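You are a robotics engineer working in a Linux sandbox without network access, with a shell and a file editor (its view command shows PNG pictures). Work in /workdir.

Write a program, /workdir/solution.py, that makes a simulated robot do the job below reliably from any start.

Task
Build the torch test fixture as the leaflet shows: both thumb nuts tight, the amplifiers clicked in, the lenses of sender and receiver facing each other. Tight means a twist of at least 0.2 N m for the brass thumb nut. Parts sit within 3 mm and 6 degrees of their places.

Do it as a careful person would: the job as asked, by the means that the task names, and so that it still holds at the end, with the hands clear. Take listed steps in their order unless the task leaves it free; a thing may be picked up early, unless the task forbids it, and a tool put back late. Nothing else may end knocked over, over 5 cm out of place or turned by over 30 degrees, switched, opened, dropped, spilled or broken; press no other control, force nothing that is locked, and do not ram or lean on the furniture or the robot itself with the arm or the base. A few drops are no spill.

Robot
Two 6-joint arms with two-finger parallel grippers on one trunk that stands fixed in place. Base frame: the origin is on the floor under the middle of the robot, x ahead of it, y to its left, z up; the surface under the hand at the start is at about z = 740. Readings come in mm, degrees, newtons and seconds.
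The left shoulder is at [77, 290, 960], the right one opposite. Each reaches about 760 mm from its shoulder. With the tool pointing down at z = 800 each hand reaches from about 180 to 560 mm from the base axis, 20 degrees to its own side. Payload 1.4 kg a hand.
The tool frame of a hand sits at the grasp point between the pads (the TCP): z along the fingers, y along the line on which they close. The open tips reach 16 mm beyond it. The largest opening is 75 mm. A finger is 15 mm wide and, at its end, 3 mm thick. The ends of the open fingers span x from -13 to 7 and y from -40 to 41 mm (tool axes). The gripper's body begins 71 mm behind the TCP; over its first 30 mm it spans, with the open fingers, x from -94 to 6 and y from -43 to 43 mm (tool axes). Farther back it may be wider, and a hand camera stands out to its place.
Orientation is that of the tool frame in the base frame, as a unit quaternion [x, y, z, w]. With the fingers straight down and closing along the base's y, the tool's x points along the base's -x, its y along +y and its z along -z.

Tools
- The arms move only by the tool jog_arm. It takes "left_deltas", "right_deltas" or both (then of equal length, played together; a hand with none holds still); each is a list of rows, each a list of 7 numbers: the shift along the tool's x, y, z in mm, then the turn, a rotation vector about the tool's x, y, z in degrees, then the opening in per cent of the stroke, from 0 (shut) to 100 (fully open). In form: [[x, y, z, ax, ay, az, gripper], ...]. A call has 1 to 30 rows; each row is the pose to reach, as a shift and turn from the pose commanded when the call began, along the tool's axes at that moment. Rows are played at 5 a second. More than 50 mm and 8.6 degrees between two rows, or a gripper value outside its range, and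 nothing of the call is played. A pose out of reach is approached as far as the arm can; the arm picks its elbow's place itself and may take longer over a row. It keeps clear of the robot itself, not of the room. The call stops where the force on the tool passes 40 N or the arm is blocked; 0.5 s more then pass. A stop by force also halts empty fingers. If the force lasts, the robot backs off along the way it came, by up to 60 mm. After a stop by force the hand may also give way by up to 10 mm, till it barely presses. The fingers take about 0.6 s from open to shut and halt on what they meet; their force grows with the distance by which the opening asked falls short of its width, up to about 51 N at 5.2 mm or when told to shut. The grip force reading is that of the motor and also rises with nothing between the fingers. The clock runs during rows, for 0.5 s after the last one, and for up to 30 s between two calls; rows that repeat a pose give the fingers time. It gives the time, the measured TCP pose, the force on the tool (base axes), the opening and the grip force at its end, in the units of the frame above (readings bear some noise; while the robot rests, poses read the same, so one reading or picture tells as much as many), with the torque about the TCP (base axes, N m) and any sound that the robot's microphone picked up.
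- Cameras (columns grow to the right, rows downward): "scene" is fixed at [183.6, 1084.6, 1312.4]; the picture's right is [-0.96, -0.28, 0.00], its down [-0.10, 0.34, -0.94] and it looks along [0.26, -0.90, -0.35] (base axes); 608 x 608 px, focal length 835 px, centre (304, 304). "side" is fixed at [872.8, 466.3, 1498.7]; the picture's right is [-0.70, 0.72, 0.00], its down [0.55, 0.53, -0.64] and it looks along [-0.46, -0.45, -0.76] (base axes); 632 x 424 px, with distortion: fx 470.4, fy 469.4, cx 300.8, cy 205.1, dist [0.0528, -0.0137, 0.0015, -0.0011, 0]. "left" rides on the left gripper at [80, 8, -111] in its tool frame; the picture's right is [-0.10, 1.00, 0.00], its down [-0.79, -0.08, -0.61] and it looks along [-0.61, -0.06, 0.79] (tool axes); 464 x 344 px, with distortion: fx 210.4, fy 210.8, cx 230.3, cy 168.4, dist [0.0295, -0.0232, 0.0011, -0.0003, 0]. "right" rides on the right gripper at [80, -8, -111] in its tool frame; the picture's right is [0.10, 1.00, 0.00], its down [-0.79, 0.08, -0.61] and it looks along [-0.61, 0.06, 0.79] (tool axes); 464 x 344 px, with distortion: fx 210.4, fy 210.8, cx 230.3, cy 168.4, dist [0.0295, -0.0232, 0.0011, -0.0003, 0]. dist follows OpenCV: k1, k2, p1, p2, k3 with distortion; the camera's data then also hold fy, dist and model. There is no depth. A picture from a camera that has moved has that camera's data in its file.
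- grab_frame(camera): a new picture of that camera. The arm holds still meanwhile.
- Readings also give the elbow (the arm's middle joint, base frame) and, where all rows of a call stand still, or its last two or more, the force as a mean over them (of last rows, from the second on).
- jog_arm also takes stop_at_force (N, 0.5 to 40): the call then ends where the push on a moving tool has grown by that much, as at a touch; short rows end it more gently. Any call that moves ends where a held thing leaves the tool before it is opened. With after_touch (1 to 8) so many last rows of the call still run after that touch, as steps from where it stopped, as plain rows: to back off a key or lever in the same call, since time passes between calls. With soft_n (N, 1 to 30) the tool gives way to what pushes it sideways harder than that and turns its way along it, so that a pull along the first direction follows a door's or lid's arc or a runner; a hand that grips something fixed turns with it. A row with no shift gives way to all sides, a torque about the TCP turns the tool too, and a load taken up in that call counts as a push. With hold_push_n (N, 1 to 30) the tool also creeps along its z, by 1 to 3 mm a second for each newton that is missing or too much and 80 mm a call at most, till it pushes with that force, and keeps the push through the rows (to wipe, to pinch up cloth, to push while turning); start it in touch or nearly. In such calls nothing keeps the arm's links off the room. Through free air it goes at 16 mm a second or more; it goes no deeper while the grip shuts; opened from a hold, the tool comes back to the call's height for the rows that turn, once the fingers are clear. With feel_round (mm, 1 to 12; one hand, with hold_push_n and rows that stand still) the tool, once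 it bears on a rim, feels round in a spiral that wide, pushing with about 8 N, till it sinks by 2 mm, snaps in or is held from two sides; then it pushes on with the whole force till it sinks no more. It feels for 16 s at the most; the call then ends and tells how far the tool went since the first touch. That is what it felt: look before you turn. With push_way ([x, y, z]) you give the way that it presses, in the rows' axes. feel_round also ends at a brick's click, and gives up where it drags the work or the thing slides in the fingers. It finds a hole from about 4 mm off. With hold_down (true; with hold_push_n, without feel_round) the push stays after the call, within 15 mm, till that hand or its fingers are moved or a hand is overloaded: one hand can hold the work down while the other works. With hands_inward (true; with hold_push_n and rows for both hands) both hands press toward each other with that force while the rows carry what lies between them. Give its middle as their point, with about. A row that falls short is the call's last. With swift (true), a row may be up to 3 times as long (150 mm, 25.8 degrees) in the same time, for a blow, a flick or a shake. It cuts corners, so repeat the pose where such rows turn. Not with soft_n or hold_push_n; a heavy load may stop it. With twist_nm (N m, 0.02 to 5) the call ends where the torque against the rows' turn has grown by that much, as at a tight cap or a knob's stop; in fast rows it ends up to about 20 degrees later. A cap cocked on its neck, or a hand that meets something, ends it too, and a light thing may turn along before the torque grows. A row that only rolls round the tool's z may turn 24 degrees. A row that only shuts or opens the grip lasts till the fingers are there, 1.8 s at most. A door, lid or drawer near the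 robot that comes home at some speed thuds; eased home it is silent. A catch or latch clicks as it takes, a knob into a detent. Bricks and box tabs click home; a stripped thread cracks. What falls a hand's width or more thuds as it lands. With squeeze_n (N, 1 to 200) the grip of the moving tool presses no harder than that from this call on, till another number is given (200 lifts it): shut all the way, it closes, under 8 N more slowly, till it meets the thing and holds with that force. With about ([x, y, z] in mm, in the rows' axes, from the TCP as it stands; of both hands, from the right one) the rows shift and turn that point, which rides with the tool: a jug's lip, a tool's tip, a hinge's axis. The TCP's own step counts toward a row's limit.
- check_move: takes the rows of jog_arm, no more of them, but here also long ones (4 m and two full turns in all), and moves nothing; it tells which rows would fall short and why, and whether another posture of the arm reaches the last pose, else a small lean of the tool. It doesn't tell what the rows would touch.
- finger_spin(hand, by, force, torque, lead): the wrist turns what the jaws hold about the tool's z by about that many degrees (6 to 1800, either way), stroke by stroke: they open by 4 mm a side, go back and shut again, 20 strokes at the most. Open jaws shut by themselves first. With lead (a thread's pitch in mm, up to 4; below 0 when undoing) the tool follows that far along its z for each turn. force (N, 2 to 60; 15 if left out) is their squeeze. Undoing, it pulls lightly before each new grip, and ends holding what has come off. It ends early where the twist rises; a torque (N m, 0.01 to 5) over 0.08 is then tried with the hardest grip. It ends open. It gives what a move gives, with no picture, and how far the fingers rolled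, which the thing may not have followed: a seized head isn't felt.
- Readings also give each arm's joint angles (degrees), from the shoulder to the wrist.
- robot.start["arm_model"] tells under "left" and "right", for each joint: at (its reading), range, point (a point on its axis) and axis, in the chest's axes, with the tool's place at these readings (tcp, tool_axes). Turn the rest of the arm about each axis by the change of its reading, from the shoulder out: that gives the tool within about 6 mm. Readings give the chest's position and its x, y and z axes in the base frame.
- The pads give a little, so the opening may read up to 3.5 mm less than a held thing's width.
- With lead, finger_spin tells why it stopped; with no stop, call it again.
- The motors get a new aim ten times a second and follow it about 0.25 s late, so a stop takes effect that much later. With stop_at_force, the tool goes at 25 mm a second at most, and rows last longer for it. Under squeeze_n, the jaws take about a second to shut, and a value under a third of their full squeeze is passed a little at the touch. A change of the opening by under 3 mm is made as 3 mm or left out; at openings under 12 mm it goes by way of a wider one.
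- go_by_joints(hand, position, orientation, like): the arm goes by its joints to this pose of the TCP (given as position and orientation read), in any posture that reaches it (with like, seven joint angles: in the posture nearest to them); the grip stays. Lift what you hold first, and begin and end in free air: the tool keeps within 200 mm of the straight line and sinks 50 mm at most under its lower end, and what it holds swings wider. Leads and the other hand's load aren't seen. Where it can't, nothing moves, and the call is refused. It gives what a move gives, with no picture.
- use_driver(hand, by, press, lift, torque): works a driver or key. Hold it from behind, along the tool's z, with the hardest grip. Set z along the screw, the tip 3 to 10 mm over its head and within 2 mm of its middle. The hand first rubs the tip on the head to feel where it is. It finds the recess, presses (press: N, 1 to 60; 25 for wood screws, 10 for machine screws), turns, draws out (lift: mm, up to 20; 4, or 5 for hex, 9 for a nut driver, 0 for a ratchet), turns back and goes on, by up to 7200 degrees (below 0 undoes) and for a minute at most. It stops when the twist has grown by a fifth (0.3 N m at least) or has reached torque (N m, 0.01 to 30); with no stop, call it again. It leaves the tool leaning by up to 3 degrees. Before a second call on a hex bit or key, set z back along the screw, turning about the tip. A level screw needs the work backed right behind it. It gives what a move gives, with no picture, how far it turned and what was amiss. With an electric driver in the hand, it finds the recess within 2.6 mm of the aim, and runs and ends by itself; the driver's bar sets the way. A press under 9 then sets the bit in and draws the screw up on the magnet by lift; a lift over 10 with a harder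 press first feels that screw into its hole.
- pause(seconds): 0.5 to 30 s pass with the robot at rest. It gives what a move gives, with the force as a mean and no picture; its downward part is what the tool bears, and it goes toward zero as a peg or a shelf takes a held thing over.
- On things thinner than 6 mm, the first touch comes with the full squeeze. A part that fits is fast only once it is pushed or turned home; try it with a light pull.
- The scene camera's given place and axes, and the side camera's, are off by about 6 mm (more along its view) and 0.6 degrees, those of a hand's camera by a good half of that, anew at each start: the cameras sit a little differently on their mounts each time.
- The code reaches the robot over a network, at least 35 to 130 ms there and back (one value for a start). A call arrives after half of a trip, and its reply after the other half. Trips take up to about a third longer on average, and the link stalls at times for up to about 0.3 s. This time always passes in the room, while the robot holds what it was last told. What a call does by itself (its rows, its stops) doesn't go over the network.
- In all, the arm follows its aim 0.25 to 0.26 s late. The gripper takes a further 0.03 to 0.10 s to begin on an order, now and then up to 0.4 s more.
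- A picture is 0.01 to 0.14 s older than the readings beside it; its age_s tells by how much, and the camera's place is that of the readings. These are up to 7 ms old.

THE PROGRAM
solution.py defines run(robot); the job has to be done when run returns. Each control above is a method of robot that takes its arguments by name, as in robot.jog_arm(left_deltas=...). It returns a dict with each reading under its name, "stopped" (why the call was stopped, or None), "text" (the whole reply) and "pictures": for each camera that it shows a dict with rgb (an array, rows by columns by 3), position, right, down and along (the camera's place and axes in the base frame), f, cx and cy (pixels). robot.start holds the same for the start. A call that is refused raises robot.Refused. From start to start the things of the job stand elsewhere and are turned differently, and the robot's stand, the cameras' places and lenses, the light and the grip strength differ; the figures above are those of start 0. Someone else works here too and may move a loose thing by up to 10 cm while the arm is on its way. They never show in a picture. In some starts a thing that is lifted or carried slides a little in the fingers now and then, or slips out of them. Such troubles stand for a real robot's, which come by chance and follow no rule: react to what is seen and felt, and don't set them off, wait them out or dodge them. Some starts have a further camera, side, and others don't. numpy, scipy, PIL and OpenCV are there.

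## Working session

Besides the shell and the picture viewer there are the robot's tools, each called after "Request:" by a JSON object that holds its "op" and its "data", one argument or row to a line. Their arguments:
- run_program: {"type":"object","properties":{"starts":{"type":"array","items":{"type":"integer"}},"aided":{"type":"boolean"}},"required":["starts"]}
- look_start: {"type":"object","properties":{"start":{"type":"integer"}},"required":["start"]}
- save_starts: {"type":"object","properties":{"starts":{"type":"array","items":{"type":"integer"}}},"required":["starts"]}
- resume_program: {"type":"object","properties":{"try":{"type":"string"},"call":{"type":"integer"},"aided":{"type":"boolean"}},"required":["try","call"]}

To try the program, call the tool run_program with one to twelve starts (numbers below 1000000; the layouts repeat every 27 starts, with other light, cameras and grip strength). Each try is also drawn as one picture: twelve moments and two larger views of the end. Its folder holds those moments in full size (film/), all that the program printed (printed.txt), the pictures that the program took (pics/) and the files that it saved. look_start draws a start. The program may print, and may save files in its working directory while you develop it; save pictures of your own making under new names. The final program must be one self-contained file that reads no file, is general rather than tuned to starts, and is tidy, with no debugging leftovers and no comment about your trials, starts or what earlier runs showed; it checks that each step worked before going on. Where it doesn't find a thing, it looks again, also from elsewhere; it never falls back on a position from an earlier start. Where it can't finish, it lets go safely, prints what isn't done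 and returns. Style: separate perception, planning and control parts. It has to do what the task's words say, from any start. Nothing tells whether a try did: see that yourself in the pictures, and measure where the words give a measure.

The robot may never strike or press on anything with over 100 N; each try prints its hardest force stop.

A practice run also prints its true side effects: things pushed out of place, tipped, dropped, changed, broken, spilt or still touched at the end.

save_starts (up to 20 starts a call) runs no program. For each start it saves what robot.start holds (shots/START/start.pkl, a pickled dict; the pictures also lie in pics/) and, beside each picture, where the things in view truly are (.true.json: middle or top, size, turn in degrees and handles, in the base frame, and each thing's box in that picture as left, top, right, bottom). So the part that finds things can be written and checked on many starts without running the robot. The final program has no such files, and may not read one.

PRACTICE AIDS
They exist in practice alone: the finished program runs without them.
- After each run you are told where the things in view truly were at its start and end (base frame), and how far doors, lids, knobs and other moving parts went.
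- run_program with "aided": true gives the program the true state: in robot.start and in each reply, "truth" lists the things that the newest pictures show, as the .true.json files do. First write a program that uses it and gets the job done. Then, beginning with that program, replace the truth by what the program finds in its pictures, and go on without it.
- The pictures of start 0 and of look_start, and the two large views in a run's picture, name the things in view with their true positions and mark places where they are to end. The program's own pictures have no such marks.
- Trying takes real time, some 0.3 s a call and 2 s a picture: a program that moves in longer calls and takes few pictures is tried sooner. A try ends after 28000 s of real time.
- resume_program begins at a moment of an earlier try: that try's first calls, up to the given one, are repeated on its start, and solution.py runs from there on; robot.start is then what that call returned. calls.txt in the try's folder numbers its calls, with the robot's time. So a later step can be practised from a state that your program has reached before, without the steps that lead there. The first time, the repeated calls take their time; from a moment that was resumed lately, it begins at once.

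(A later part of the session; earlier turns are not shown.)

View /workdir/v/t7.png

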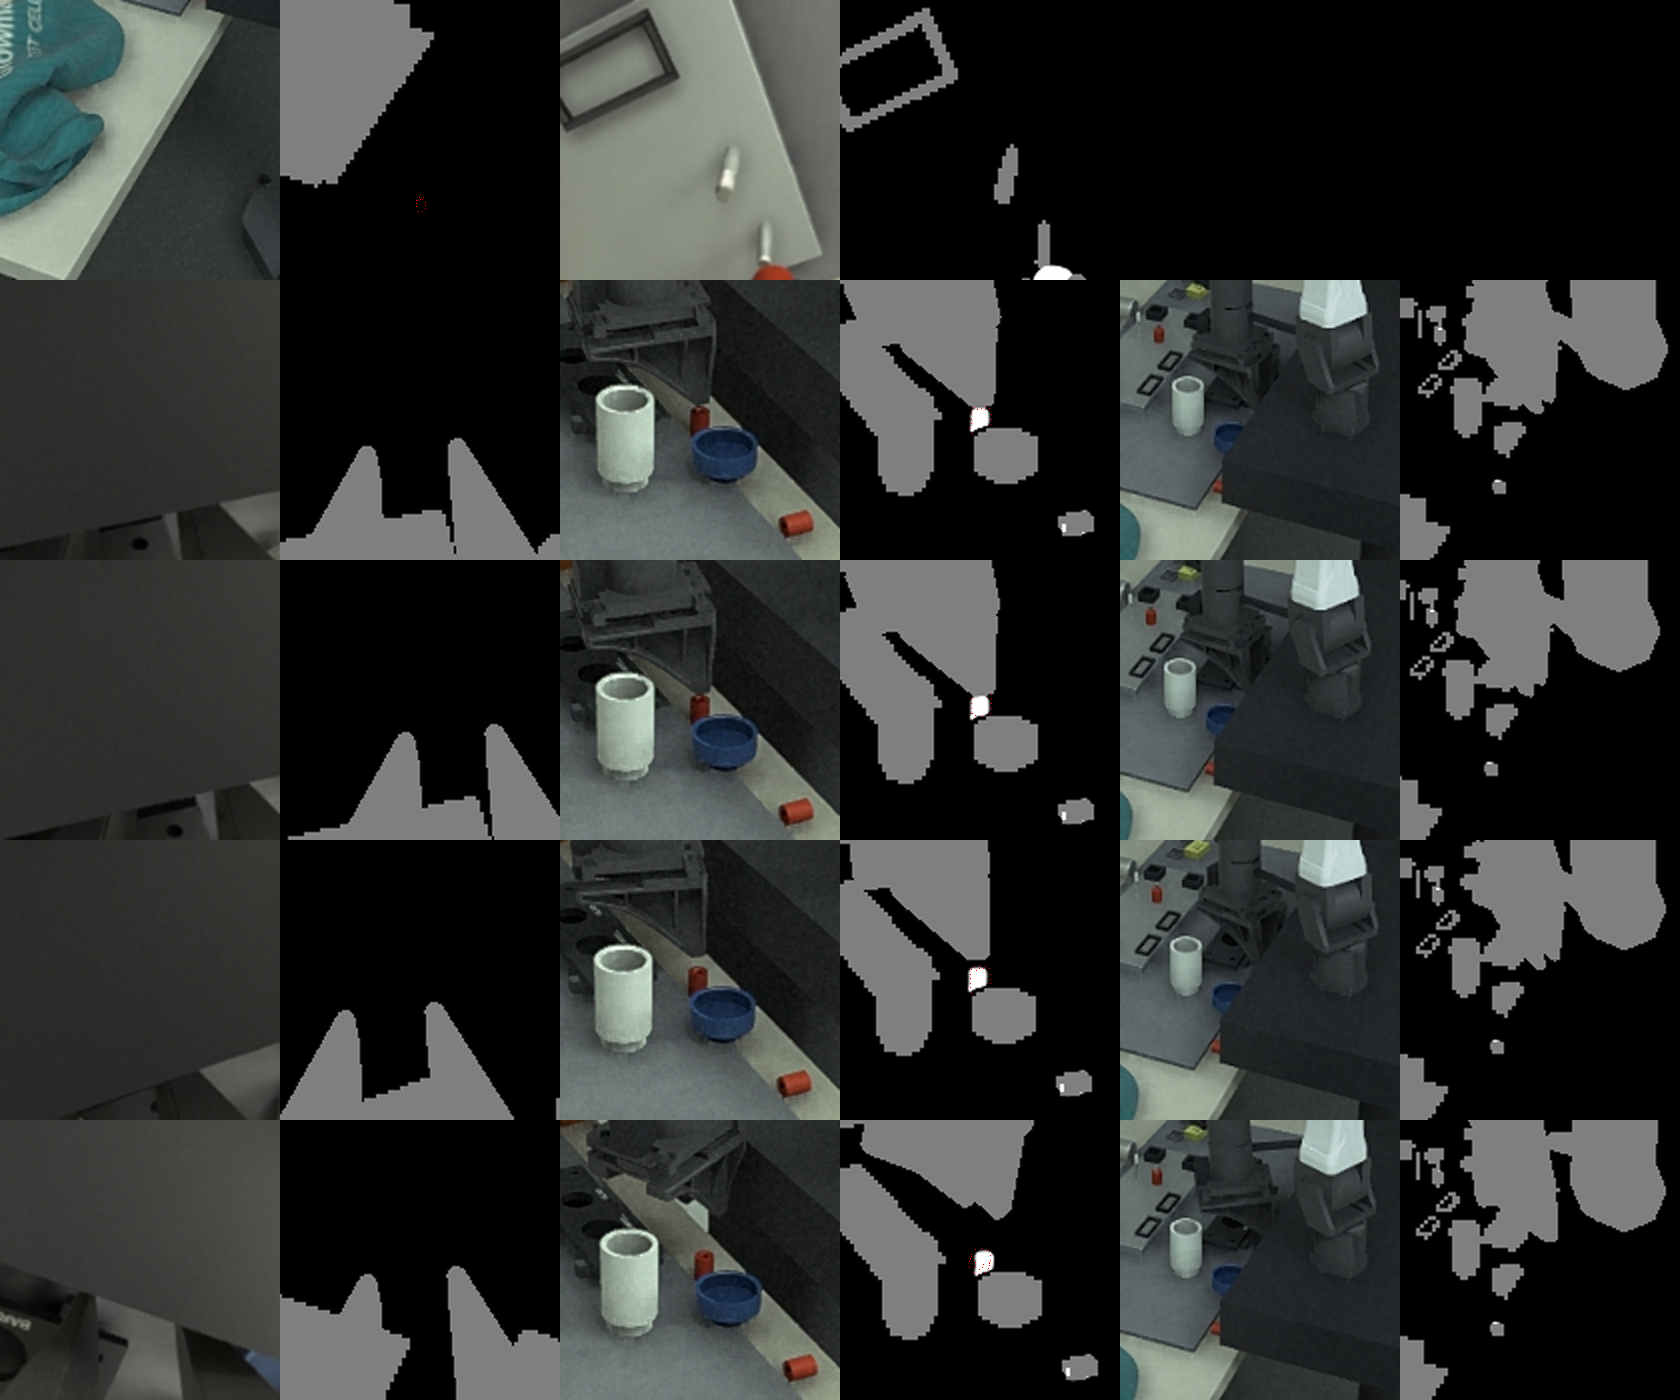

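```bash
cd /workdir && cat src/f_eyes.py
```

```text
# ----------------------------------------------------------------------------
# Perception: the bench, the cameras and the parts in their pictures
# ----------------------------------------------------------------------------
@dataclass(eq=False)
class Part:
    """One part: where it was last seen and how surely, the views that show it there, and its seat once it is in.

    The bar is the belief that a sighting of it needs; it is lower for a part that lies where it hardly shows."""
    kind: Kind
    pose: np.ndarray = None
    views: list = field(default_factory=list)
    belief: float = 0.0
    bar: float = FAIR_BELIEF
    lead: float = 0.0
    lost: bool = True
    seat: Seat = None
    fastened: bool = False

    @property
    def position(self):
        return self.pose[:3, 3]

    def accept(self, sighting):
        self.pose, self.views, self.lost = sighting.fit.pose, sighting.views, False
        self.belief, self.lead = sighting.belief, sighting.lead

    def lose(self):
        self.views, self.bar, self.lead, self.lost, self.seat, self.fastened = [], FAIR_BELIEF, 0.0, True, None, False


class Bench:
    """All that is known to stand on the table. The base lies loose on the mat, so it has a pose of its own."""

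    def __init__(self):
        self.base, self.obstacles = pose(), []
        self.parts = [Part(kind) for kind, count in STOCK.items() for _ in range(count)]

    def surroundings(self, *without):
        return union([TABLE, WALL, CLOTHS, CRADLES] + self.obstacles
                     + [part.kind.shape.at(part.pose) for part in self.parts if not part.lost and part not in without])

    def shape(self, *without):
        return MAT + (BASE + STUDS).at(self.base) + self.surroundings(*without)

    def landmarks(self):
        """The things by which a camera's place is found, and all the others."""
        buffers = [part for part in self.parts if part.seat and part.kind is BUFFER]
        return (union([MAT, (BASE + STUDS).at(self.base)] + [BUFFER.shape.at(part.pose) for part in buffers]),
                self.surroundings(*buffers))

    def loose(self):
        return [part for part in self.parts if not part.lost and not part.seat]

    def occupant(self, seat):
        return next((part for part in self.parts if seat and part.seat is seat), None)

    def goal(self, seat):
        """Where a seat is now, given how its host has come to sit."""
        goal, host = self.base @ seat.pose, self.occupant(seat.host)
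        return shifted(goal, (host.position - apply(self.base, seat.host.centre)) * (1, 1, 0)) if host else goal

    def move_base(self, base):
        for part in self.parts:
            if part.seat:
                part.pose = base @ inverse(self.base) @ part.pose
        self.base = base


class Eyes:
    """Takes pictures, finds from the fixture in them where each camera stands, and fits the parts to them."""

    def __init__(self, robot, bench, arms):
        self.robot, self.bench, self.arms = robot, bench, {arm.hand: arm for arm in arms}
        self.room_cameras = sorted(set(robot.start["pictures"]) - set(HANDS))
        self.balances, self.fixed = {}, {}

    def find_fixture(self, camera):
        """The fixture's pose in the base frame, by a new picture of a camera; None if that does not show it."""
        view, fits = View(self.robot.grab_frame(camera=camera)["pictures"][camera]), []
        doubt = doubt_of((22, 22, 8), 2.5 if camera in HANDS else (0.5, 0.5, 0.7))
        for x, y in itertools.product(range(360, 670, 50), range(-140, 170, 50)):
            view.pose = shifted(view.given, (-x, -y, 0))
            fits.append(locate_camera(view, MAT + BASE, TABLE, doubt))
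        best = max(fits, key=lambda fit: fit.share * (fit.expected > 80))
        return pose(apply(view.given @ inverse(best.pose), EZ * BASE_TOP) * (1, 1, 0)) if best.share > 0.3 else None

    def hide_arms(self, view):
        for arm in self.arms.values():
            centres = apply(arm.tool, gripper_balls(arm.hand, arm.opening))
            for piece in range(3 if view.camera == arm.hand else 4):
                view.free[silhouette(view, centres[PIECES == piece], RADII[PIECES == piece], 1.2) > 100] = 0
            if view.camera != arm.hand:
                joints = apply(arm.calibration.stand, chain(arm.q)[0])
                for k in range(4):
                    view.free[silhouette(view, joints[k:k + 2], np.array([48.0, 48.0]), 0) > 100] = 0

    def grab(self, camera):
        """A new picture, placed where its camera is believed to stand."""
        arm = self.arms.get(camera)
        if arm:
            arm.settle()
        view = View(self.robot.grab_frame(camera=camera)["pictures"][camera], self.balances.get(camera, np.ones(3)))
        view.camera = camera
        if arm:
            view.posture = arm.q, arm.heading
            view.pose = arm.calibration.camera(*view.posture)
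        else:
            view.pose, view.doubt = self.fixed[camera]
        self.hide_arms(view)
        return view

    def locate(self, view, calibration=None, doubt=None):
        """Corrects a view's pose by the landmarks in it, and returns their fit."""
        if calibration:
            view.pose = calibration.camera(*view.posture)
            view.doubt = calibration.doubt(*view.posture) + (0 if doubt is None else doubt)
        landmarks, others = self.bench.landmarks()
        fit = locate_camera(view, landmarks, others, view.doubt)
        if calibration and fit.expected > 40:
            wider = locate_camera(view, landmarks, others, view.doubt + doubt_of(3, 0.8))
            if wider.seen > fit.seen + 500 / fit.expected:
                fit, view.doubt = wider, view.doubt + doubt_of(3, 0.8)
        view.located = fit.share > 0.35 and fit.seen > 25
        if view.located:
            view.pose, view.doubt = fit.pose, np.linalg.inv(np.linalg.inv(view.doubt) + fit.information)
        return fit

    def look(self, camera):
        view = self.grab(camera)
        if camera in self.arms:
            calibration = self.arms[camera].calibration
            fit = self.locate(view, calibration)
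            if view.located:
                calibration.learn(*view.posture, fit)
        return view

    def look_round(self, arm):
        """Views from a hand and from the cameras of the room, with the base's place brought up to date."""
        views = [self.look(camera) for camera in self.fixed]
        self.track_base(views)
        return [self.look(arm.hand)] + views

    def balance(self, views):
        """Evens out a camera's colour cast by the grey of the mat."""
        gains = [mat_balance(view, self.bench.shape()) for view in views]
        gains = [gain for gain in gains if gain is not None]
        self.balances[views[0].camera] = np.median(gains, 0) if gains else np.ones(3)
        for view in views:
            view.set_balance(self.balances[views[0].camera])

    def calibrate_room_cameras(self, fixture):
        for camera in self.room_cameras:
            self.fixed[camera] = inverse(fixture) @ View(self.robot.start["pictures"][camera]).given, doubt_of(12, 0.7)
        views = [self.grab(camera) for camera in self.fixed]
        for view in views:
            self.locate(view)
            self.fixed[view.camera] = view.pose, view.doubt
            self.balance([view])
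            if not view.located:
                del self.fixed[view.camera]
        return [view for view in views if view.located]

    def calibrate(self, arm, views):
        """Learns an arm's errors from its first views; as one view may mislead, the clearest each get to go first."""
        def learn(order, guide=None):
            calibration, merit = copy.deepcopy(arm.calibration), 0.0
            for view in order:
                fit = self.locate(view, guide or calibration, doubt_of(1.5, 0.3))
                if view.located:
                    calibration.learn(*view.posture, fit)
                    merit += fit.merit
            return merit, calibration

        views = sorted(views, key=lambda view: -self.locate(view, arm.calibration).merit)
        guide = max((learn(views[k:] + views[:k]) for k in range(3)), key=lambda result: result[0])[1]
        calibration = learn(views, guide)[1]
        mount = find_mount(views, calibration.first_mount, arm.opening)
        if mount is None or sum(view.located for view in views) < 0.6 * len(views):
            return False
        arm.calibration, calibration.camera_in_tool = calibration, mount
        self.balance(views)
        return True

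    def take_stock(self, views):
        """Looks for all parts, the plainest first, so that these are not taken for the paler ones."""
        for part in self.bench.parts:
            sightings = Finder(views, self.bench.shape(), part.kind).search(BENCH_AREA)
            if sightings and sightings[0].belief > LEAST_BELIEF:
                part.accept(sightings[0])

    def track_base(self, views):
        """Follows the base where the cameras of the room show that it has slid."""
        views = [view.taken_as_exact() for view in views]
        bench, others = self.bench, MAT + STUDS.at(self.bench.base) + self.bench.surroundings()
        if not views:
            return
        fit = align(views, BASE, bench.base, doubt_of((3, 3, 0.01), (0.01, 0.01, 1.5)), others, (3, 2, 1.2))
        if fit.share < 0.3 and fit.expected > 80:
            doubt = doubt_of((40, 40, 0.01), (0.01, 0.01, 6))
            fit = max([fit] + [align(views, BASE, bench.base, doubt, others, (4, 2, 1.2), start)
                               for start in search(views[0], BASE, bench.base, doubt, others, 60)], key=lambda f: f.merit)
        slide = twist_between(bench.base, fit.pose)
        if fit.share > 0.3 and slide @ fit.information @ slide > 25 and np.abs(slide * (1, 1, 0, 0, 0, 2.4)).max() > 0.8:
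            bench.move_base(fit.pose)

    def sight(self, part, views):
        """A sighting of a part in new views, near where it was; its earlier views count too if it has not moved."""
        kind, others = part.kind, self.bench.shape(part)
        views = sharpest(views, part.position, len(views))
        if not views:
            return None
        finder = Finder(views, others, kind)
        fit = resting_fit(kind, views, part.pose, others, bool(part.seat))
        belief = finder.belief(views, fit)
        other = finder.examine(apply(part.pose, kind.patch)) if belief < SURE_BELIEF else None
        if other and other.belief > belief + 0.2:
            return other
        if np.linalg.norm(fit.pose[:3, 3] - part.position) < 3:
            views = views + sharpest(part.views, part.position, 4)
        favour = min(part.lead, CLEAR_LEAD / 2 if part.views else 3 * CLEAR_LEAD)
        fit, lead = best_look_alike(kind, views, fit.pose, others, favour, bool(part.seat))
        return Sighting(fit, views, max(belief, finder.belief(finder.views, fit)), lead)

    def sight_held(self, arm, views):
        """How the held part sits in the hand, by the hand's view (the first) and others; None if they do not show it."""
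        part, others = arm.held, self.bench.shape(arm.held)
        tool = views[0].pose @ inverse(arm.calibration.camera_in_tool)
        views = [views[0].taken_as_exact()] + views[1:]
        grip, axes = tool @ pose(PAD_CENTRE), tool[:3, :3]
        shape = part.kind.shape.at(inverse(pose(PAD_CENTRE)) @ arm.in_hand)
        fit = align(views, shape, grip, doubt_of((1.5, 0.5, 1.5), (0.7, 2.5, 0.7), axes), others, creases=True)
        slid = doubt_of((4, 0.6, 4), (1, 12, 1), axes)
        starts = search(views[0], shape, grip, slid, others, 25)
        other = max((align(views, shape, grip, slid, others, (4, 2.5, 1.5), start, creases=True) for start in starts),
                    key=lambda f: f.merit)
        fit = other if other.merit > fit.merit + 8 + 0.25 * abs(fit.merit) else fit
        if fit.share < (0.08 if part.kind is POST else 0.2):
            return None
        return inverse(tool) @ fit.pose @ inverse(pose(PAD_CENTRE)) @ arm.in_hand
```

```bash
cd /workdir && cat src/e_find.py
```

```text
# ----------------------------------------------------------------------------
# Perception: finding the parts and the leaflet
# ----------------------------------------------------------------------------
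TINTS = dict(red=(7, 9, 0.42), orange=(21, 11, 0.38), brass=(42, 12, 0.33), yellow=(58, 14, 0.2),
             green=(114, 32, 0.14), blue=(222, 18, 0.22))  # hue, its spread, least saturation
PALLORS = dict(glass=(45, 0.06), steel=(91, 0.06), white=(121, 0.25))  # window in pixels, least brightness over the mat
FLOORS = [MATERIAL[name] for name in ("table", "mat", "base", "cradle", "room", "paper")]
CLEAR_LEAD, SURE_BELIEF, FAIR_BELIEF, LEAST_BELIEF = 10.0, 0.95, 0.78, 0.58
BENCH_AREA = np.array([(-250.0, -420.0), (230.0, 410.0)])


def ramp(values, zero, one):
    return np.clip((values - zero) / (one - zero), -1, 1)


def backdrop_of(view, scene):
    """The material that the known things put at each pixel, and their distance from the camera."""
    pixels = np.mgrid[0:view.height:2, 0:view.width:2][::-1] + 0.5
    distance, index = scene.cast(view.eye, view.rays(pixels.reshape(2, -1).T))
    return [np.kron(values.reshape(pixels.shape[1:]), np.ones((2, 2), values.dtype))[:view.height, :view.width]
            for values in (np.where(index < 0, MATERIAL["room"], scene.material[index]), np.float32(distance.clip(0, 9e3)))]


def excess(values, mask, window, unit_size):
    """By how much values exceed their median nearby, within a mask."""
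    if not mask.any():
        return values * 0
    level = (values - np.median(values[mask])) / unit_size + 128
    return (level - cv2.medianBlur(np.where(mask, np.clip(level, 0, 255), 128).astype(np.uint8), window)) * unit_size


def likeness(view, backdrop, material):
    """How much each pixel looks like a material, from -1 to 1; 0 where the view cannot tell."""
    image = view.image(0.78) + 1
    hue, saturation, value = cv2.split(cv2.cvtColor(image, cv2.COLOR_RGB2HSV))
    if material in TINTS:
        middle, spread, least = TINTS[material]
        like = np.minimum(ramp(np.abs((hue - middle + 180) % 360 - 180), spread, 0.6 * spread),
                          ramp(saturation, least, 1.25 * least))
    elif material == "plate":
        like = ramp(value, 90, 75)
    else:
        mat, table = (cv2.erode(np.uint8(backdrop == MATERIAL[name]) * view.free, np.ones((3, 3))) > 0
                      for name in ("mat", "table"))
        blueness = cv2.GaussianBlur(np.log(image[..., 2] / image[..., 0]), (0, 0), 1.0)
        window, least = PALLORS[material]
        like = (mat * ramp(excess(np.log(value), mat, window, 0.005), least, least + 0.08)
                + table * ramp(excess(blueness, table, 121, 0.002), 0.022, 0.045)) * (saturation < 0.25) * (value > 90)
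        like = np.maximum(like, -0.3) if material == "steel" else like
    alike = [MATERIAL[material]] + [MATERIAL["cloth"]] * (material in ("red", "blue"))
    mute = np.isin(backdrop, alike) | (like < 0) & ~np.isin(backdrop, FLOORS) | (view.free == 0)
    return np.where(mute, 0, like).astype(np.float32)


def sharpest(views, point, count):
    """The views that show a point largest."""
    showing = [view for view in views if view.shows(view.project(point), 6) and view.depth(point) > 40]
    return sorted(showing, key=lambda view: np.linalg.norm(point - view.eye) / view.focal[0])[:count]


def ground_near(scene, centre, reach):
    """A function that gives the height of the known things under points within reach of a centre."""
    firm = scene[~np.isin(scene.material, [MATERIAL[name] for name in ("room", "paper", "cloth")])]
    steps = np.arange(-reach, reach + 2, 2.0)
    rays = unit(np.stack(np.meshgrid(steps, steps, [-1e5], indexing="ij"), -1).reshape(-1, 3))
    heights = TABLE_TOP + np.maximum(1e5 + firm.cast(np.r_[centre[:2], TABLE_TOP + 1e5], rays)[0] * rays[:, 2], 0)

    def height(points):
        cells = np.clip(np.round((points[..., :2] - centre[:2] + reach) / 2), 0, len(steps) - 1).astype(int)
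        return heights[cells[..., 0] * len(steps) + cells[..., 1]]
    return height


def dropped(kind, poses, height):
    """The poses raised or lowered until the part touches what is under it."""
    points = apply(poses, kind.shape.skin(5) * 0.97)
    rise = np.max(height(points) - points[..., 2], -1) + 0.03 * np.max(poses[:, None, 2, 3] - points[..., 2], -1)
    return shifted(poses, np.outer(rise, EZ))


def label_contrast(views, place):
    """How much better an amplifier's two lines of print match the hands' views as it stands than upside down."""
    grid = np.mgrid[7:8, -18:18.1:1, -10:10.1:1][:, 0].transpose(1, 2, 0)
    ink = sum((np.abs(grid[..., 1]) < half) & (np.abs(grid[..., 2] - z) < 2.3) for half, z in ((15.5, 6), (9, -1.8)))
    pattern = ink - ink[:, ::-1] - (ink - ink[:, ::-1]).mean(0)
    total = 0.0
    for view in views:
        facing = unit(apply(inverse(place), view.eye))[0]
        pixels = view.project(apply(place, grid * (np.sign(facing), 1, 1)))
        if view.camera in HANDS and abs(facing) > 0.35 and view.shows(pixels).all():
            brightness = np.log(view.sample(pixels, view.light).mean(2) + 1e-3) / 2.2
            total -= np.clip(np.sum(pattern * brightness) / np.sum(pattern ** 2), -0.1, 0.1)
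    return total


def righted(kind, place):
    """The level pose nearest to a given one."""
    axis, steepest = place[:3, 2], place[:3, np.argmax(np.abs(place[2, :3]))]
    lying = kind.is_round and abs(axis[2]) < 0.7
    righting = swing(axis, axis * (1, 1, 0)) if lying else swing(steepest * np.sign(steepest[2]), EZ)
    return pose(place[:3, 3], righting @ place[:3, :3])


def levelled(kind, place, scene):
    """The pose near a given one in which a part rests level on flat ground; None if there is none."""
    level = righted(kind, place)
    ground = ground_near(scene, place[:3, 3], kind.radius + 4)(apply(level, np.r_[[np.zeros(3)], 0.85 * kind.skin]))
    rise, lean = ground.max() - kind.shape.at(level).lowest(), np.linalg.norm(twist_between(place, level))
    return shifted(level, rise * EZ) if ground[0] > ground.max() - 0.5 and abs(rise) < 8 and lean < 12 else None


def resting_fit(kind, views, place, others, seated=False):
    """A fit near a pose: level on the ground or in a seat, unless the views clearly show the part leaning."""
    free = align(views, kind.shape, place, doubt_of(2, 5), others, (4, 2.5, 1.5))
    level = righted(kind, place) if seated else levelled(kind, place, others)
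    if level is None:
        return free
    doubt = doubt_of((1, 1, 2.5) if seated else (2, 2, 0.1), (0.1, 0.1, 5))
    flat = align(views, kind.shape, level, doubt, others, (4, 2.5, 1.5))
    return flat if flat.merit > free.merit - 0.12 * free.seen - 3 else free


def best_look_alike(kind, views, place, others, favour=0.0, seated=False):
    """The best fit among a favoured pose and those that are easily mistaken for it, and its lead over the next."""
    rivals = place @ kind.look_alikes
    if len(rivals) > 3:
        rivals = sorted(rivals, key=lambda p: -align(views, kind.shape, p, doubt_of(0.5, 1), others, [1.5]).merit)[:3]
    fits = [resting_fit(kind, views, p, others, seated) for p in [place, *rivals]]
    has_label = kind is AMPLIFIER and not seated
    merits = [fit.merit + (200 * label_contrast(views, fit.pose) if has_label else 0) for fit in fits]
    merits[0] += favour
    return fits[np.argmax(merits)], np.diff(np.sort(merits + [-np.inf]))[-1]


@dataclass
class Sighting:
    """A fit, the views it rests on, how convincing it is, and its lead over poses that look alike."""
    fit: Fit
    views: list
    belief: float
    lead: float


class Finder:
    """Searches views for a kind of part among the things that are known."""

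    def __init__(self, views, scene, kind):
        self.views, self.scene, self.kind = views, scene, kind
        self.materials = [kind.colour] + ["steel"] * (kind is GAUGE)
        self.leaflet, self.maps, self.ranges = scene[scene.material == MATERIAL["paper"]], {}, {}
        for view in views:
            backdrop, self.ranges[view] = backdrop_of(view, scene)
            self.maps.update({(view, name): likeness(view, backdrop, name) for name in self.materials})

    def sees(self, view, points, pixels):
        """Whether points are in a view and not behind a known thing."""
        unhidden = np.linalg.norm(points - view.eye, axis=-1) < view.sample(pixels, self.ranges[view]) + 15
        return view.shows(pixels) & (view.depth(points) > 40) & unhidden

    def support(self, views, material, points):
        """How well the views agree that there is a material at each point."""
        votes = np.array([view.sample(pixels, self.maps[view, material]) * self.sees(view, points, pixels)
                          for view, pixels in ((view, view.project(points)) for view in views)])
        return votes.sum(0) / (np.abs(votes).sum(0) + 0.7)

    def proposals(self, area, count):
        """The likeliest places in an area, from patches of the part's colour that stand out from their surroundings."""
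        levels = [749.0, 757.0, 768.0, 782.0, 800.0] + [830.0] * (self.kind is GAUGE)
        grid = np.stack(np.meshgrid(np.arange(*area[:, 0], 4.0), np.arange(*area[:, 1], 4.0), levels, indexing="ij"), -1)
        support = np.where(self.leaflet.distance(grid) < 4, -1, self.support(self.views, self.kind.colour, grid))
        size = np.median(self.kind.shape.half[self.kind.shape.material == MATERIAL[self.kind.colour]][0]) / 4
        merit = cv2.GaussianBlur(support, (0, 0), 0.45 * size)
        merit -= 0.6 * cv2.morphologyEx(merit + 1, cv2.MORPH_OPEN, np.ones((int(4 * size) + 7,) * 2))
        points = []
        while len(points) < count and merit.max() > -0.25:
            points.append(grid[np.unravel_index(np.argmax(merit), merit.shape)])
            merit[np.linalg.norm((grid - points[-1])[..., :2], axis=-1) < 0.6 * self.kind.radius + 8] = -np.inf
        return points

    def colour_score(self, views, poses):
        """How well each pose puts the part's surface on its colour, and the air round it off that colour."""
        scores = []
        for material in self.materials:
            solids = self.kind.shape[self.kind.shape.material == MATERIAL[material]]
            inside, outside = (self.support(views, material, apply(poses, solids.grown(by).skin())) for by in (-1.5, 5))
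            scores.append(inside.mean(1) - 0.3 * np.maximum(outside, 0).mean(1))
        return np.average(scores, 0, [1, 0.5][:len(scores)])

    def colour_share(self, views, place):
        """How much of the part's picture at a pose has its colour, less how much of the air round it has."""
        shape, sums = self.kind.shape.at(place), np.full(4, 1e-6)
        for view in views:
            corners = view.project(shape.grown(6).skin())
            pixels = np.stack(np.meshgrid(*np.linspace(corners.min(0), corners.max(0), 40).T), -1).reshape(-1, 2)
            (_, core), (_, body), (_, rim), (distance, halo) = (
                shape.grown(by).cast(view.eye, view.rays(pixels)) for by in (-1, 0, 1.5, 5))
            shown = view.shows(pixels) & (distance < view.sample(pixels, self.ranges[view]) + 8)
            for material in self.materials:
                like, coloured = view.sample(pixels, self.maps[view, material]), shape.material == MATERIAL[material]
                inside, outside = like[shown & (core >= 0) & coloured[body]], like[shown & (rim < 0) & coloured[halo]]
                weight = np.sqrt(np.prod(np.ptp(corners, axis=0)) / max(len(inside), 1))
                sums += weight * np.array([inside.sum(), np.sum(np.abs(inside) + 0.15), outside.clip(0).sum(), len(outside)])
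        return sums[0] / sums[1] - 0.6 * sums[2] / (sums[3] + 0.01)

    def belief(self, views, fit):
        """How convincing a fit is; 1 is good. Clear edges make up for colours that are lost in the shade."""
        return fit.share + max(self.colour_share(views, fit.pose), 2 * fit.share - 0.35)

    def rough_poses(self, views, point):
        """For each way that the part can rest, the pose near a point that best matches the colours."""
        kind, random = self.kind, np.random.default_rng(0)
        height = ground_near(self.scene, point, 1.6 * kind.radius + 16)
        found = []
        leaning = [about(1, 55)] * (kind in (GAUGE, POST, HOLDER) and bool(self.leaflet.distance(point) < 35))
        for rest in kind.rests[:1] if len(kind.look_alikes) > 3 else kind.rests + leaning:
            best = np.zeros((1, 5))
            for count, scatter in ((420, (*[2 + 0.2 * kind.radius] * 2, 9, 9, 200)), (200, (2.5, 2.5, 6, 6, 10)),
                                   (200, (1.3, 1.3, 4, 4, 5))):
                draws = best[np.arange(count) % len(best)] + scatter * random.normal(size=(count, 5))
                draws[::2, 2:4] = 0
                rotations = turn(draws[:, 2:] * (1, 1, 0)) @ about(2, draws[:, 4]) @ rest
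                poses = dropped(kind, pose(point + draws[:, :3] * (1, 1, 0) - rotations @ kind.patch, rotations), height)
                scores = self.colour_score(views, poses) - 0.00017 * kind.radius * np.linalg.norm(draws[:, 2:4], axis=1)
                best = draws[np.argsort(-scores)[:10]]
            found.append((scores.max(), poses[np.argmax(scores)]))
        top = max(score for score, _ in found)
        return [place for score, place in found if score > max(top - 0.25, 0)]

    def examine(self, point):
        """The best sighting of the part near a point; None if there is nothing like it."""
        views = sharpest([view for view in self.views if self.sees(view, point, view.project(point))], point, 6)
        fits = [align(views, self.kind.shape, place, doubt_of(3, 120 / self.kind.radius), self.scene, (6, 4, 2.5, 1.5))
                for place in (self.rough_poses(views, point) if views else [])]
        return self.examine_pose(views, max(fits, key=lambda fit: fit.merit).pose) if fits else None

    def examine_pose(self, views, place):
        fit, lead = best_look_alike(self.kind, views, place, self.scene)
        return Sighting(fit, views, self.belief(views, fit), lead)

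    def search(self, area):
        """Sightings of the part in an area, the most convincing first."""
        sightings = []
        if self.kind is PLATE:
            sightings.append(self.examine_pose(sharpest(self.views, PLATE_ON_CRADLES[:3, 3], 6), PLATE_ON_CRADLES))
        for point in [] if sightings and sightings[0].fit.share > 0.5 else self.proposals(area, 5):
            sightings += filter(None, [self.examine(point)])
            if sightings and sightings[-1].belief > 1.2:
                break
        return sorted(sightings, key=lambda sighting: -sighting.belief)


def leaflet_pose(x, yaw):
    return pose((x, 0, TABLE_TOP), about(2, yaw) @ about(1, LEAFLET_LEAN))


def find_leaflet(views):
    """The leaflet behind the mat, as the leaning plane on which the views show the same print."""
    def agreement(place, step):
        across = np.arange(-400, 401, step)
        grid = apply(place, np.stack(np.meshgrid([0], across, np.arange(15, 200, step)), -1).reshape(-1, 3))
        details = []
        for view, grey in zip(views, greys):
            pixels = view.project(grid).reshape(len(across), -1, 2)
            facing = unit(view.eye - grid) @ place[:3, 0] < -0.3
            shown = np.uint8(view.shows(pixels) & (facing & (view.depth(grid) > 60)).reshape(len(across), -1))
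            patch = view.sample(pixels, grey)
            detail = np.clip(cv2.GaussianBlur(patch, (0, 0), 0.8) - cv2.GaussianBlur(patch, (0, 0), 2.5), -0.08, 0.08)
            details.append(detail * cv2.erode(shown, np.ones((5, 5))))
        columns = np.sum(np.sum(details, 0) ** 2 - np.sum(np.square(details), 0), 1) * step ** 2
        return across, columns

    greys = [np.log(view.image(1.3).mean(2) + 5) for view in views]
    best = np.array([180.0, 0.0])
    for step, xs, yaws in ((8.0, range(-80, 81, 8), range(-20, 21, 4)), (4.0, range(-9, 10, 3), range(-3, 4))):
        best = max(best + list(itertools.product(xs, yaws)), key=lambda c: agreement(leaflet_pose(*c), step)[1].sum())
    across, columns = agreement(leaflet_pose(*best), 4.0)
    printed = np.convolve(np.minimum(columns, 0.3 * np.percentile(columns, 85)), np.ones(int(LEAFLET_WIDTH / 4) - 10), "same")
    middle = np.mean(across[printed > 0.97 * printed.max()])
    return box(78, middle, 160, LEAFLET_WIDTH + 20, 0, LEAFLET_HEIGHT, "paper").at(leaflet_pose(*best))
```

```bash
cd /workdir && cat src/d_vision.py
```

```text
# ----------------------------------------------------------------------------
# Perception: pictures and the edges of known solids in them
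# ----------------------------------------------------------------------------
SWELL, CREASE_CONTRAST = 0.35, np.array([0, 0, 0, 0.58])


class View:
    """A picture with its lens and the camera's pose (x right, y down, z along)."""

    def __init__(self, picture, balance=np.ones(3)):
        self.raw = np.asarray(picture["rgb"])[..., :3]
        self.height, self.width = self.raw.shape[:2]
        self.focal = np.array([picture["f"], picture.get("fy", picture["f"])], float)
        self.middle = np.array([picture["cx"], picture["cy"]], float)
        self.lens = np.array(picture.get("dist", np.zeros(5)), float)
        self.given = pose(picture["position"], Rotation.from_matrix(
            np.stack([picture["right"], picture["down"], picture["along"]], 1)).as_matrix())
        self.pose, self.doubt, self.located = self.given, doubt_of(0.01, 0.01), False
        self.camera, self.posture = None, None
        self.free = np.ones((self.height, self.width), np.uint8)
        self.set_balance(balance)

    def set_balance(self, balance):
        self.balance = balance.astype(np.float32)
        self.light = cv2.GaussianBlur((self.raw * self.balance / 128) ** 2.2, (0, 0), 0.5)

    def image(self, blur):
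        return cv2.GaussianBlur(self.raw * self.balance, (0, 0), blur)

    def taken_as_exact(self):
        exact = copy.copy(self)
        exact.doubt = doubt_of(0.005, 0.002)
        return exact

    @property
    def eye(self):
        return self.pose[:3, 3]

    def depth(self, points):
        return (points - self.eye) @ self.pose[:3, 2]

    def project(self, points):
        local = (np.asarray(points, float) - self.eye) @ self.pose[:3, :3]
        depth = np.maximum(local[..., 2], 1e-3)
        x, y = np.clip(local[..., 0] / depth, -9, 9), np.clip(local[..., 1] / depth, -9, 9)
        k1, k2, p1, p2, k3 = self.lens
        r2 = np.minimum(x * x + y * y, 2.2)
        radial = 1 + r2 * (k1 + r2 * (k2 + r2 * k3))
        bent = np.stack([x * radial + 2 * p1 * x * y + p2 * (r2 + 2 * x * x),
                         y * radial + 2 * p2 * x * y + p1 * (r2 + 2 * y * y)], -1)
        return bent * self.focal + self.middle

    def rays(self, pixels):
        matrix = np.array([[self.focal[0], 0, self.middle[0]], [0, self.focal[1], self.middle[1]], [0, 0, 1]])
        flat = cv2.undistortPoints(np.asarray(pixels, float).reshape(-1, 1, 2), matrix, self.lens)[:, 0]
        return unit(np.c_[flat, np.ones(len(flat))]) @ self.pose[:3, :3].T

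    def on_level(self, pixels, height):
        rays = self.rays(pixels)
        return self.eye + rays * ((height - self.eye[2]) / np.minimum(rays[:, 2], -1e-3))[:, None]

    def shows(self, pixels, border=2):
        """Whether pixels lie in the picture and clear of the camera's own gripper."""
        u, v = np.round(pixels[..., 0]).astype(int), np.round(pixels[..., 1]).astype(int)
        inside = (u >= border) & (v >= border) & (u < self.width - border) & (v < self.height - border)
        return inside & (self.free[np.clip(v, 0, self.height - 1), np.clip(u, 0, self.width - 1)] > 0)

    @staticmethod
    def sample(pixels, image):
        flat = pixels.reshape(-1, 2).astype(np.float32)
        padded = np.zeros((len(flat) // 1024 + 1, 1024, 2), np.float32)
        padded.reshape(-1, 2)[:len(flat)] = flat
        values = cv2.remap(image, padded, None, cv2.INTER_LINEAR, borderMode=cv2.BORDER_REPLICATE)
        return values.reshape((-1,) + image.shape[2:])[:len(flat)].reshape(pixels.shape[:-1] + image.shape[2:])


@dataclass
class Edges:
    """Points on a shape's outline, with the colour step that each should show in the picture."""
    points: np.ndarray
    across: np.ndarray
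    contrast: np.ndarray
    found: np.ndarray = None
    weight: np.ndarray = None

    def __len__(self):
        return len(self.points)

    def moved(self, t):
        return replace(self, points=apply(t, self.points), across=self.across @ t[:3, :3].T)


def visible_edges(view, shape, others=None, spacing=3.0, creases=False):
    """The edges of shape that the view shows, given the other solids round it."""
    scene = shape if others is None else shape + others
    points, tangents, owner = shape.outline(view.eye, spacing / view.focal[0], creases)
    keep = view.shows(view.project(points)) & (view.depth(points) > 30)
    points, tangents, owner = points[keep], tangents[keep], owner[keep]
    rays, distance = unit(points - view.eye), np.linalg.norm(points - view.eye, axis=1)
    side = unit(np.cross(rays, tangents))
    step = side * 0.35 / view.focal[0]
    depth, index = scene.cast(view.eye, unit(np.r_[rays - step, rays + step]))
    depth, index = depth.reshape(2, -1), index.reshape(2, -1)
    slack = 1.0 + distance * 0.01
    own = (index == owner) & (np.abs(depth - distance) < 4 * slack)
    flip = own[1] & ~own[0]
    side[flip] *= -1
    beyond_index, beyond_depth = np.where(flip, index[0], index[1]), np.where(flip, depth[0], depth[1])
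    inner = shape.material[owner]
    outer = np.where(beyond_index >= 0, scene.material[beyond_index], MATERIAL["room"])
    keep = (own[0] != own[1]) & (beyond_depth > distance - slack) & (CONTRAST[inner, outer].any(1))
    contrast = np.where(keep[:, None], CONTRAST[inner, outer], CREASE_CONTRAST)
    keep |= creases & own[0] & own[1] & (shape.half[owner, 2] > 1)
    return Edges(points[keep], side[keep], contrast[keep])


def edge_normals(view, edges):
    """The edges' pixels, their outward normals there, and the pixel shift along these per mm in space."""
    pixels = view.project(edges.points)
    local = view.project(edges.points[:, None] + np.eye(3) * 0.1) - pixels[:, None]
    tangent = np.einsum("nij,ni->nj", local, np.cross(edges.across, unit(edges.points - view.eye)))
    normal = unit(tangent[:, ::-1] * [1, -1])
    normal *= np.sign(np.einsum("nij,ni,nj->n", local, edges.across, normal))[:, None]
    return pixels, normal, np.einsum("nij,nj->ni", local, normal) * 10


def edge_profiles(view, edges, pixels, normal, reach):
    """How strongly the expected colour step shows at each half pixel along the normals; 1 is a clear edge."""
    offsets = np.arange(-reach - 1, reach + 1.01, 0.5)
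    line = pixels[:, None] + normal[:, None] * offsets[:, None]
    sideways = (normal[:, ::-1] * [1, -1])[:, None]
    colours = sum(view.sample(line + s * sideways, view.light) for s in (-1, 0, 1)) / 3
    step = colours[:, :-3] - colours[:, 3:]
    slope = np.where(edges.contrast[:, 3:] > 0, np.linalg.norm(step, axis=2) * edges.contrast[:, 3:],
                     np.einsum("nkc,nc->nk", step, edges.contrast[:, :3]))
    level = colours.mean((1, 2))[:, None] + 0.1
    clear = view.shows(line, 0)
    return (offsets[:-3] + offsets[3:]) / 2, slope / level / 0.26 * (clear[:, :-3] & clear[:, 3:])


def peaks_of(slope):
    inner = slope[:, 1:-1]
    return inner * ((inner >= slope[:, :-2]) & (inner > slope[:, 2:]) & (np.minimum(slope[:, :-2], slope[:, 2:]) > 0))


def match_edges(view, edges, reach):
    """Look for each edge within reach pixels of where it should be."""
    pixels, normal, _ = edge_normals(view, edges)
    offsets, slope = edge_profiles(view, edges, pixels, normal, reach)
    strength = peaks_of(slope)
    best = np.argmax(np.sqrt(strength) * np.exp(-0.5 * (offsets[1:-1] / reach) ** 2), 1)
    rows = np.arange(len(edges))
    before, top, after = (slope[rows, best + k] for k in range(3))
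    fine = 0.25 * (after - before) / np.maximum(2 * top - before - after, 1e-6)
    edges.found = pixels + normal * (offsets[best + 1] + np.clip(fine, -0.25, 0.25))[:, None]
    edges.weight = np.clip((strength[rows, best] - 0.15) / 0.85, 0, 1)
    return edges


def edge_jacobian(edges, gradient, centre):
    return np.c_[gradient, np.radians(np.cross(edges.points - centre, gradient))]


def edge_equations(view, edges, centre, scale):
    """Normal equations for the twist (mm, degrees about centre) that takes the edges to where they were found.

    Blur and shadow make an outline look a little fat or thin all round, which is allowed for."""
    pixels, normal, gradient = edge_normals(view, edges)
    error = np.sum((edges.found - pixels) * normal, 1)
    weight = edges.weight / (1 + (error / scale) ** 2) ** 2
    columns = np.c_[edge_jacobian(edges, gradient, centre), error]
    swelling = weight @ columns
    products = columns.T * weight @ columns - np.outer(swelling, swelling) / (weight.sum() + (scale / SWELL) ** 2)
    return products[:6, :6] / scale ** 2, products[:6, 6] / scale ** 2, weight


@dataclass
class Fit:
    """A pose found in pictures, what the edges tell about it, and how many of those expected were seen."""
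    pose: np.ndarray
    information: np.ndarray
    seen: float
    expected: int

    @property
    def share(self):
        return self.seen / (self.expected + 5)

    @property
    def merit(self):
        return self.seen - 0.25 * self.expected


def align(views, shape, guess, doubt, others=None, reaches=(6, 4, 2.5, 1.5), start=None, spacing=3.0, creases=False):
    """Move a shape from its guessed pose until its edges lie on those in the views.

    Each view may be off by its own doubt, so each gets a slack of its own."""
    current, trust = guess if start is None else start, np.linalg.inv(doubt)
    slack = np.zeros((len(views), 6))
    levers = [carry_over(guess[:3, 3] - view.eye) for view in views]
    give = [lever @ view.doubt @ lever.T for lever, view in zip(levers, views)]
    for reach in reaches:
        places = [nudged(current, s) for s in slack]
        edges = [visible_edges(view, shape.at(place), others, spacing, creases) for view, place in zip(views, places)]
        matched = [match_edges(view, e, reach).moved(inverse(place)) for view, e, place in zip(views, edges, places)]
        for _ in range(2):
            terms, seen = [], 0.0
            for view, edges, s, g in zip(views, matched, slack, give):
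                place = nudged(current, s)
                matrix, vector, weight = edge_equations(view, edges.moved(place), place[:3, 3], 0.45 + 0.33 * reach)
                softened = np.linalg.inv(np.eye(6) + matrix @ g)
                terms.append((softened @ matrix, softened @ (vector + matrix @ s)))
                seen += weight.sum()
            information = sum(matrix for matrix, _ in terms)
            step = np.linalg.solve(information + trust,
                                   sum(vector for _, vector in terms) - trust @ twist_between(guess, current))
            slack = np.array([g @ (vector - matrix @ step) for g, (matrix, vector) in zip(give, terms)])
            current = nudged(current, step)
    return Fit(current, information, seen, sum(map(len, matched)))


def search(view, shape, guess, doubt, others, reach, keep=3):
    """A few promising poses to start from, for a shape that may lie up to reach pixels off."""
    edges = visible_edges(view, shape.at(guess), others, 7.0)
    if len(edges) < 10:
        return [guess]
    pixels, normal, gradient = edge_normals(view, edges)
    offsets, slope = edge_profiles(view, edges, pixels, normal, reach)
    strength = np.clip(peaks_of(slope), 0, 1).astype(np.float32)
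    jacobian, root = edge_jacobian(edges, gradient, guess[:3, 3]), np.linalg.cholesky(doubt)
    random, rows = np.random.default_rng(0), np.arange(len(edges))
    best = np.zeros((1, 6))
    for scatter, blur, count in ((1.2, 3.0, 3000), (0.3, 1.8, 1200), (0.12, 1.0, 1200)):
        smooth = cv2.GaussianBlur(strength, (0, 1), 2 * blur) * 5 * blur
        draws = best[np.arange(count) % len(best)] + scatter * random.normal(size=(count, 6))
        columns = np.round((draws @ root.T @ jacobian.T - offsets[1]) * 2).astype(int)
        inside = (columns >= 0) & (columns < smooth.shape[1])
        score = np.sum(np.minimum(smooth, 1)[rows, columns * inside] * inside, 1) - 0.5 * np.sum(draws ** 2, 1)
        best = draws[np.argsort(-score)[:24]]
    return [nudged(guess, root @ draw) for draw in best[::len(best) // keep]]


def locate_camera(view, landmarks, others, doubt):
    """Where the camera stands, from the landmarks in its picture; the fit's pose is the camera's."""
    origin = pose(view.eye)
    shape, exact = landmarks.at(inverse(origin)), view.taken_as_exact()
    blur = view.focal[0] * (np.sqrt(np.trace(doubt[:3, :3])) / 250 + np.radians(np.sqrt(np.trace(doubt[3:, 3:]))))
    starts = search(exact, shape, origin, doubt, others, min(int(2.2 * blur), 45)) if blur > 3.5 else [origin]
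    fit = max((align([exact], shape, origin, doubt, others, (5, 3, 1.5), start, 4.0) for start in starts),
              key=lambda f: f.seen)
    return replace(fit, pose=origin @ inverse(fit.pose) @ view.pose)


def silhouette(view, centres, radii, margin):
    """The pixels that the hull of some balls covers, grown by a margin in mm."""
    angle = np.radians(np.arange(0, 360, 45))
    ring = np.c_[np.cos(angle), np.sin(angle)] @ view.pose[:3, :2].T
    points = (centres[:, None] + ring * (radii + margin)[:, None, None]).reshape(-1, 3)
    pixels = view.project(points[view.depth(points) > 25])
    mask = np.zeros((view.height, view.width), np.uint8)
    if len(pixels) > 2:
        cv2.fillConvexPoly(mask, cv2.convexHull(np.round(pixels * 16).astype(np.int32)), 255, cv2.LINE_AA, 4)
    return mask


def mat_balance(view, scene):
    """The gains that make the mat a neutral grey in this camera, or None if too little of it shows."""
    pixels = np.mgrid[4:view.width:8, 4:view.height:8].reshape(2, -1).T.astype(float)
    index = scene.cast(view.eye, view.rays(pixels))[1]
    on_mat = pixels[(index >= 0) & (scene.material[index] == MATERIAL["mat"]) & view.shows(pixels)]
    return 110 / np.median(view.sample(on_mat, view.raw), 0) if len(on_mat) > 60 else None


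TIP_BLUR = np.array([0.3, 0.0, 2.4])  # the thin, rounded tips look this much shorter than they are


def find_mount(views, mount, opening):
    """Where a hand's camera truly sits in the tool's frame, from the fingertips that all its pictures show."""
    view = copy.copy(views[0])
    view.pose = mount
    backdrop = np.percentile([v.raw.mean(2) for v in views], 70, axis=0).astype(np.float32)
    slopes, shifts = [], []
    for side in (1, -1):
        balls = (FINGERTIP[:, :3] + opening / 2 * EY) * (1, side, 1)
        apex = balls[3]
        u, v = np.round(view.project(apex)).astype(int)
        template = 255 - silhouette(view, balls, FINGERTIP[:, 3], 0.3)[v - 8:v + 20, u - 12:u + 12].astype(np.float32)
        match = cv2.matchTemplate(backdrop[v - 24:v + 36, u - 28:u + 28], template, cv2.TM_CCOEFF_NORMED)
        _, quality, _, best = cv2.minMaxLoc(cv2.resize(match, None, fx=8, fy=8, interpolation=cv2.INTER_CUBIC))
        if quality < 0.6:
            return None
        shifts.append((np.array(best) + 0.5) / 8 - 16.5)
        slopes.append((view.project(apex - np.eye(3)) - view.project(apex)).T)
    return shifted(mount, np.linalg.lstsq(np.concatenate(slopes), np.concatenate(shifts), rcond=None)[0] - TIP_BLUR)
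```

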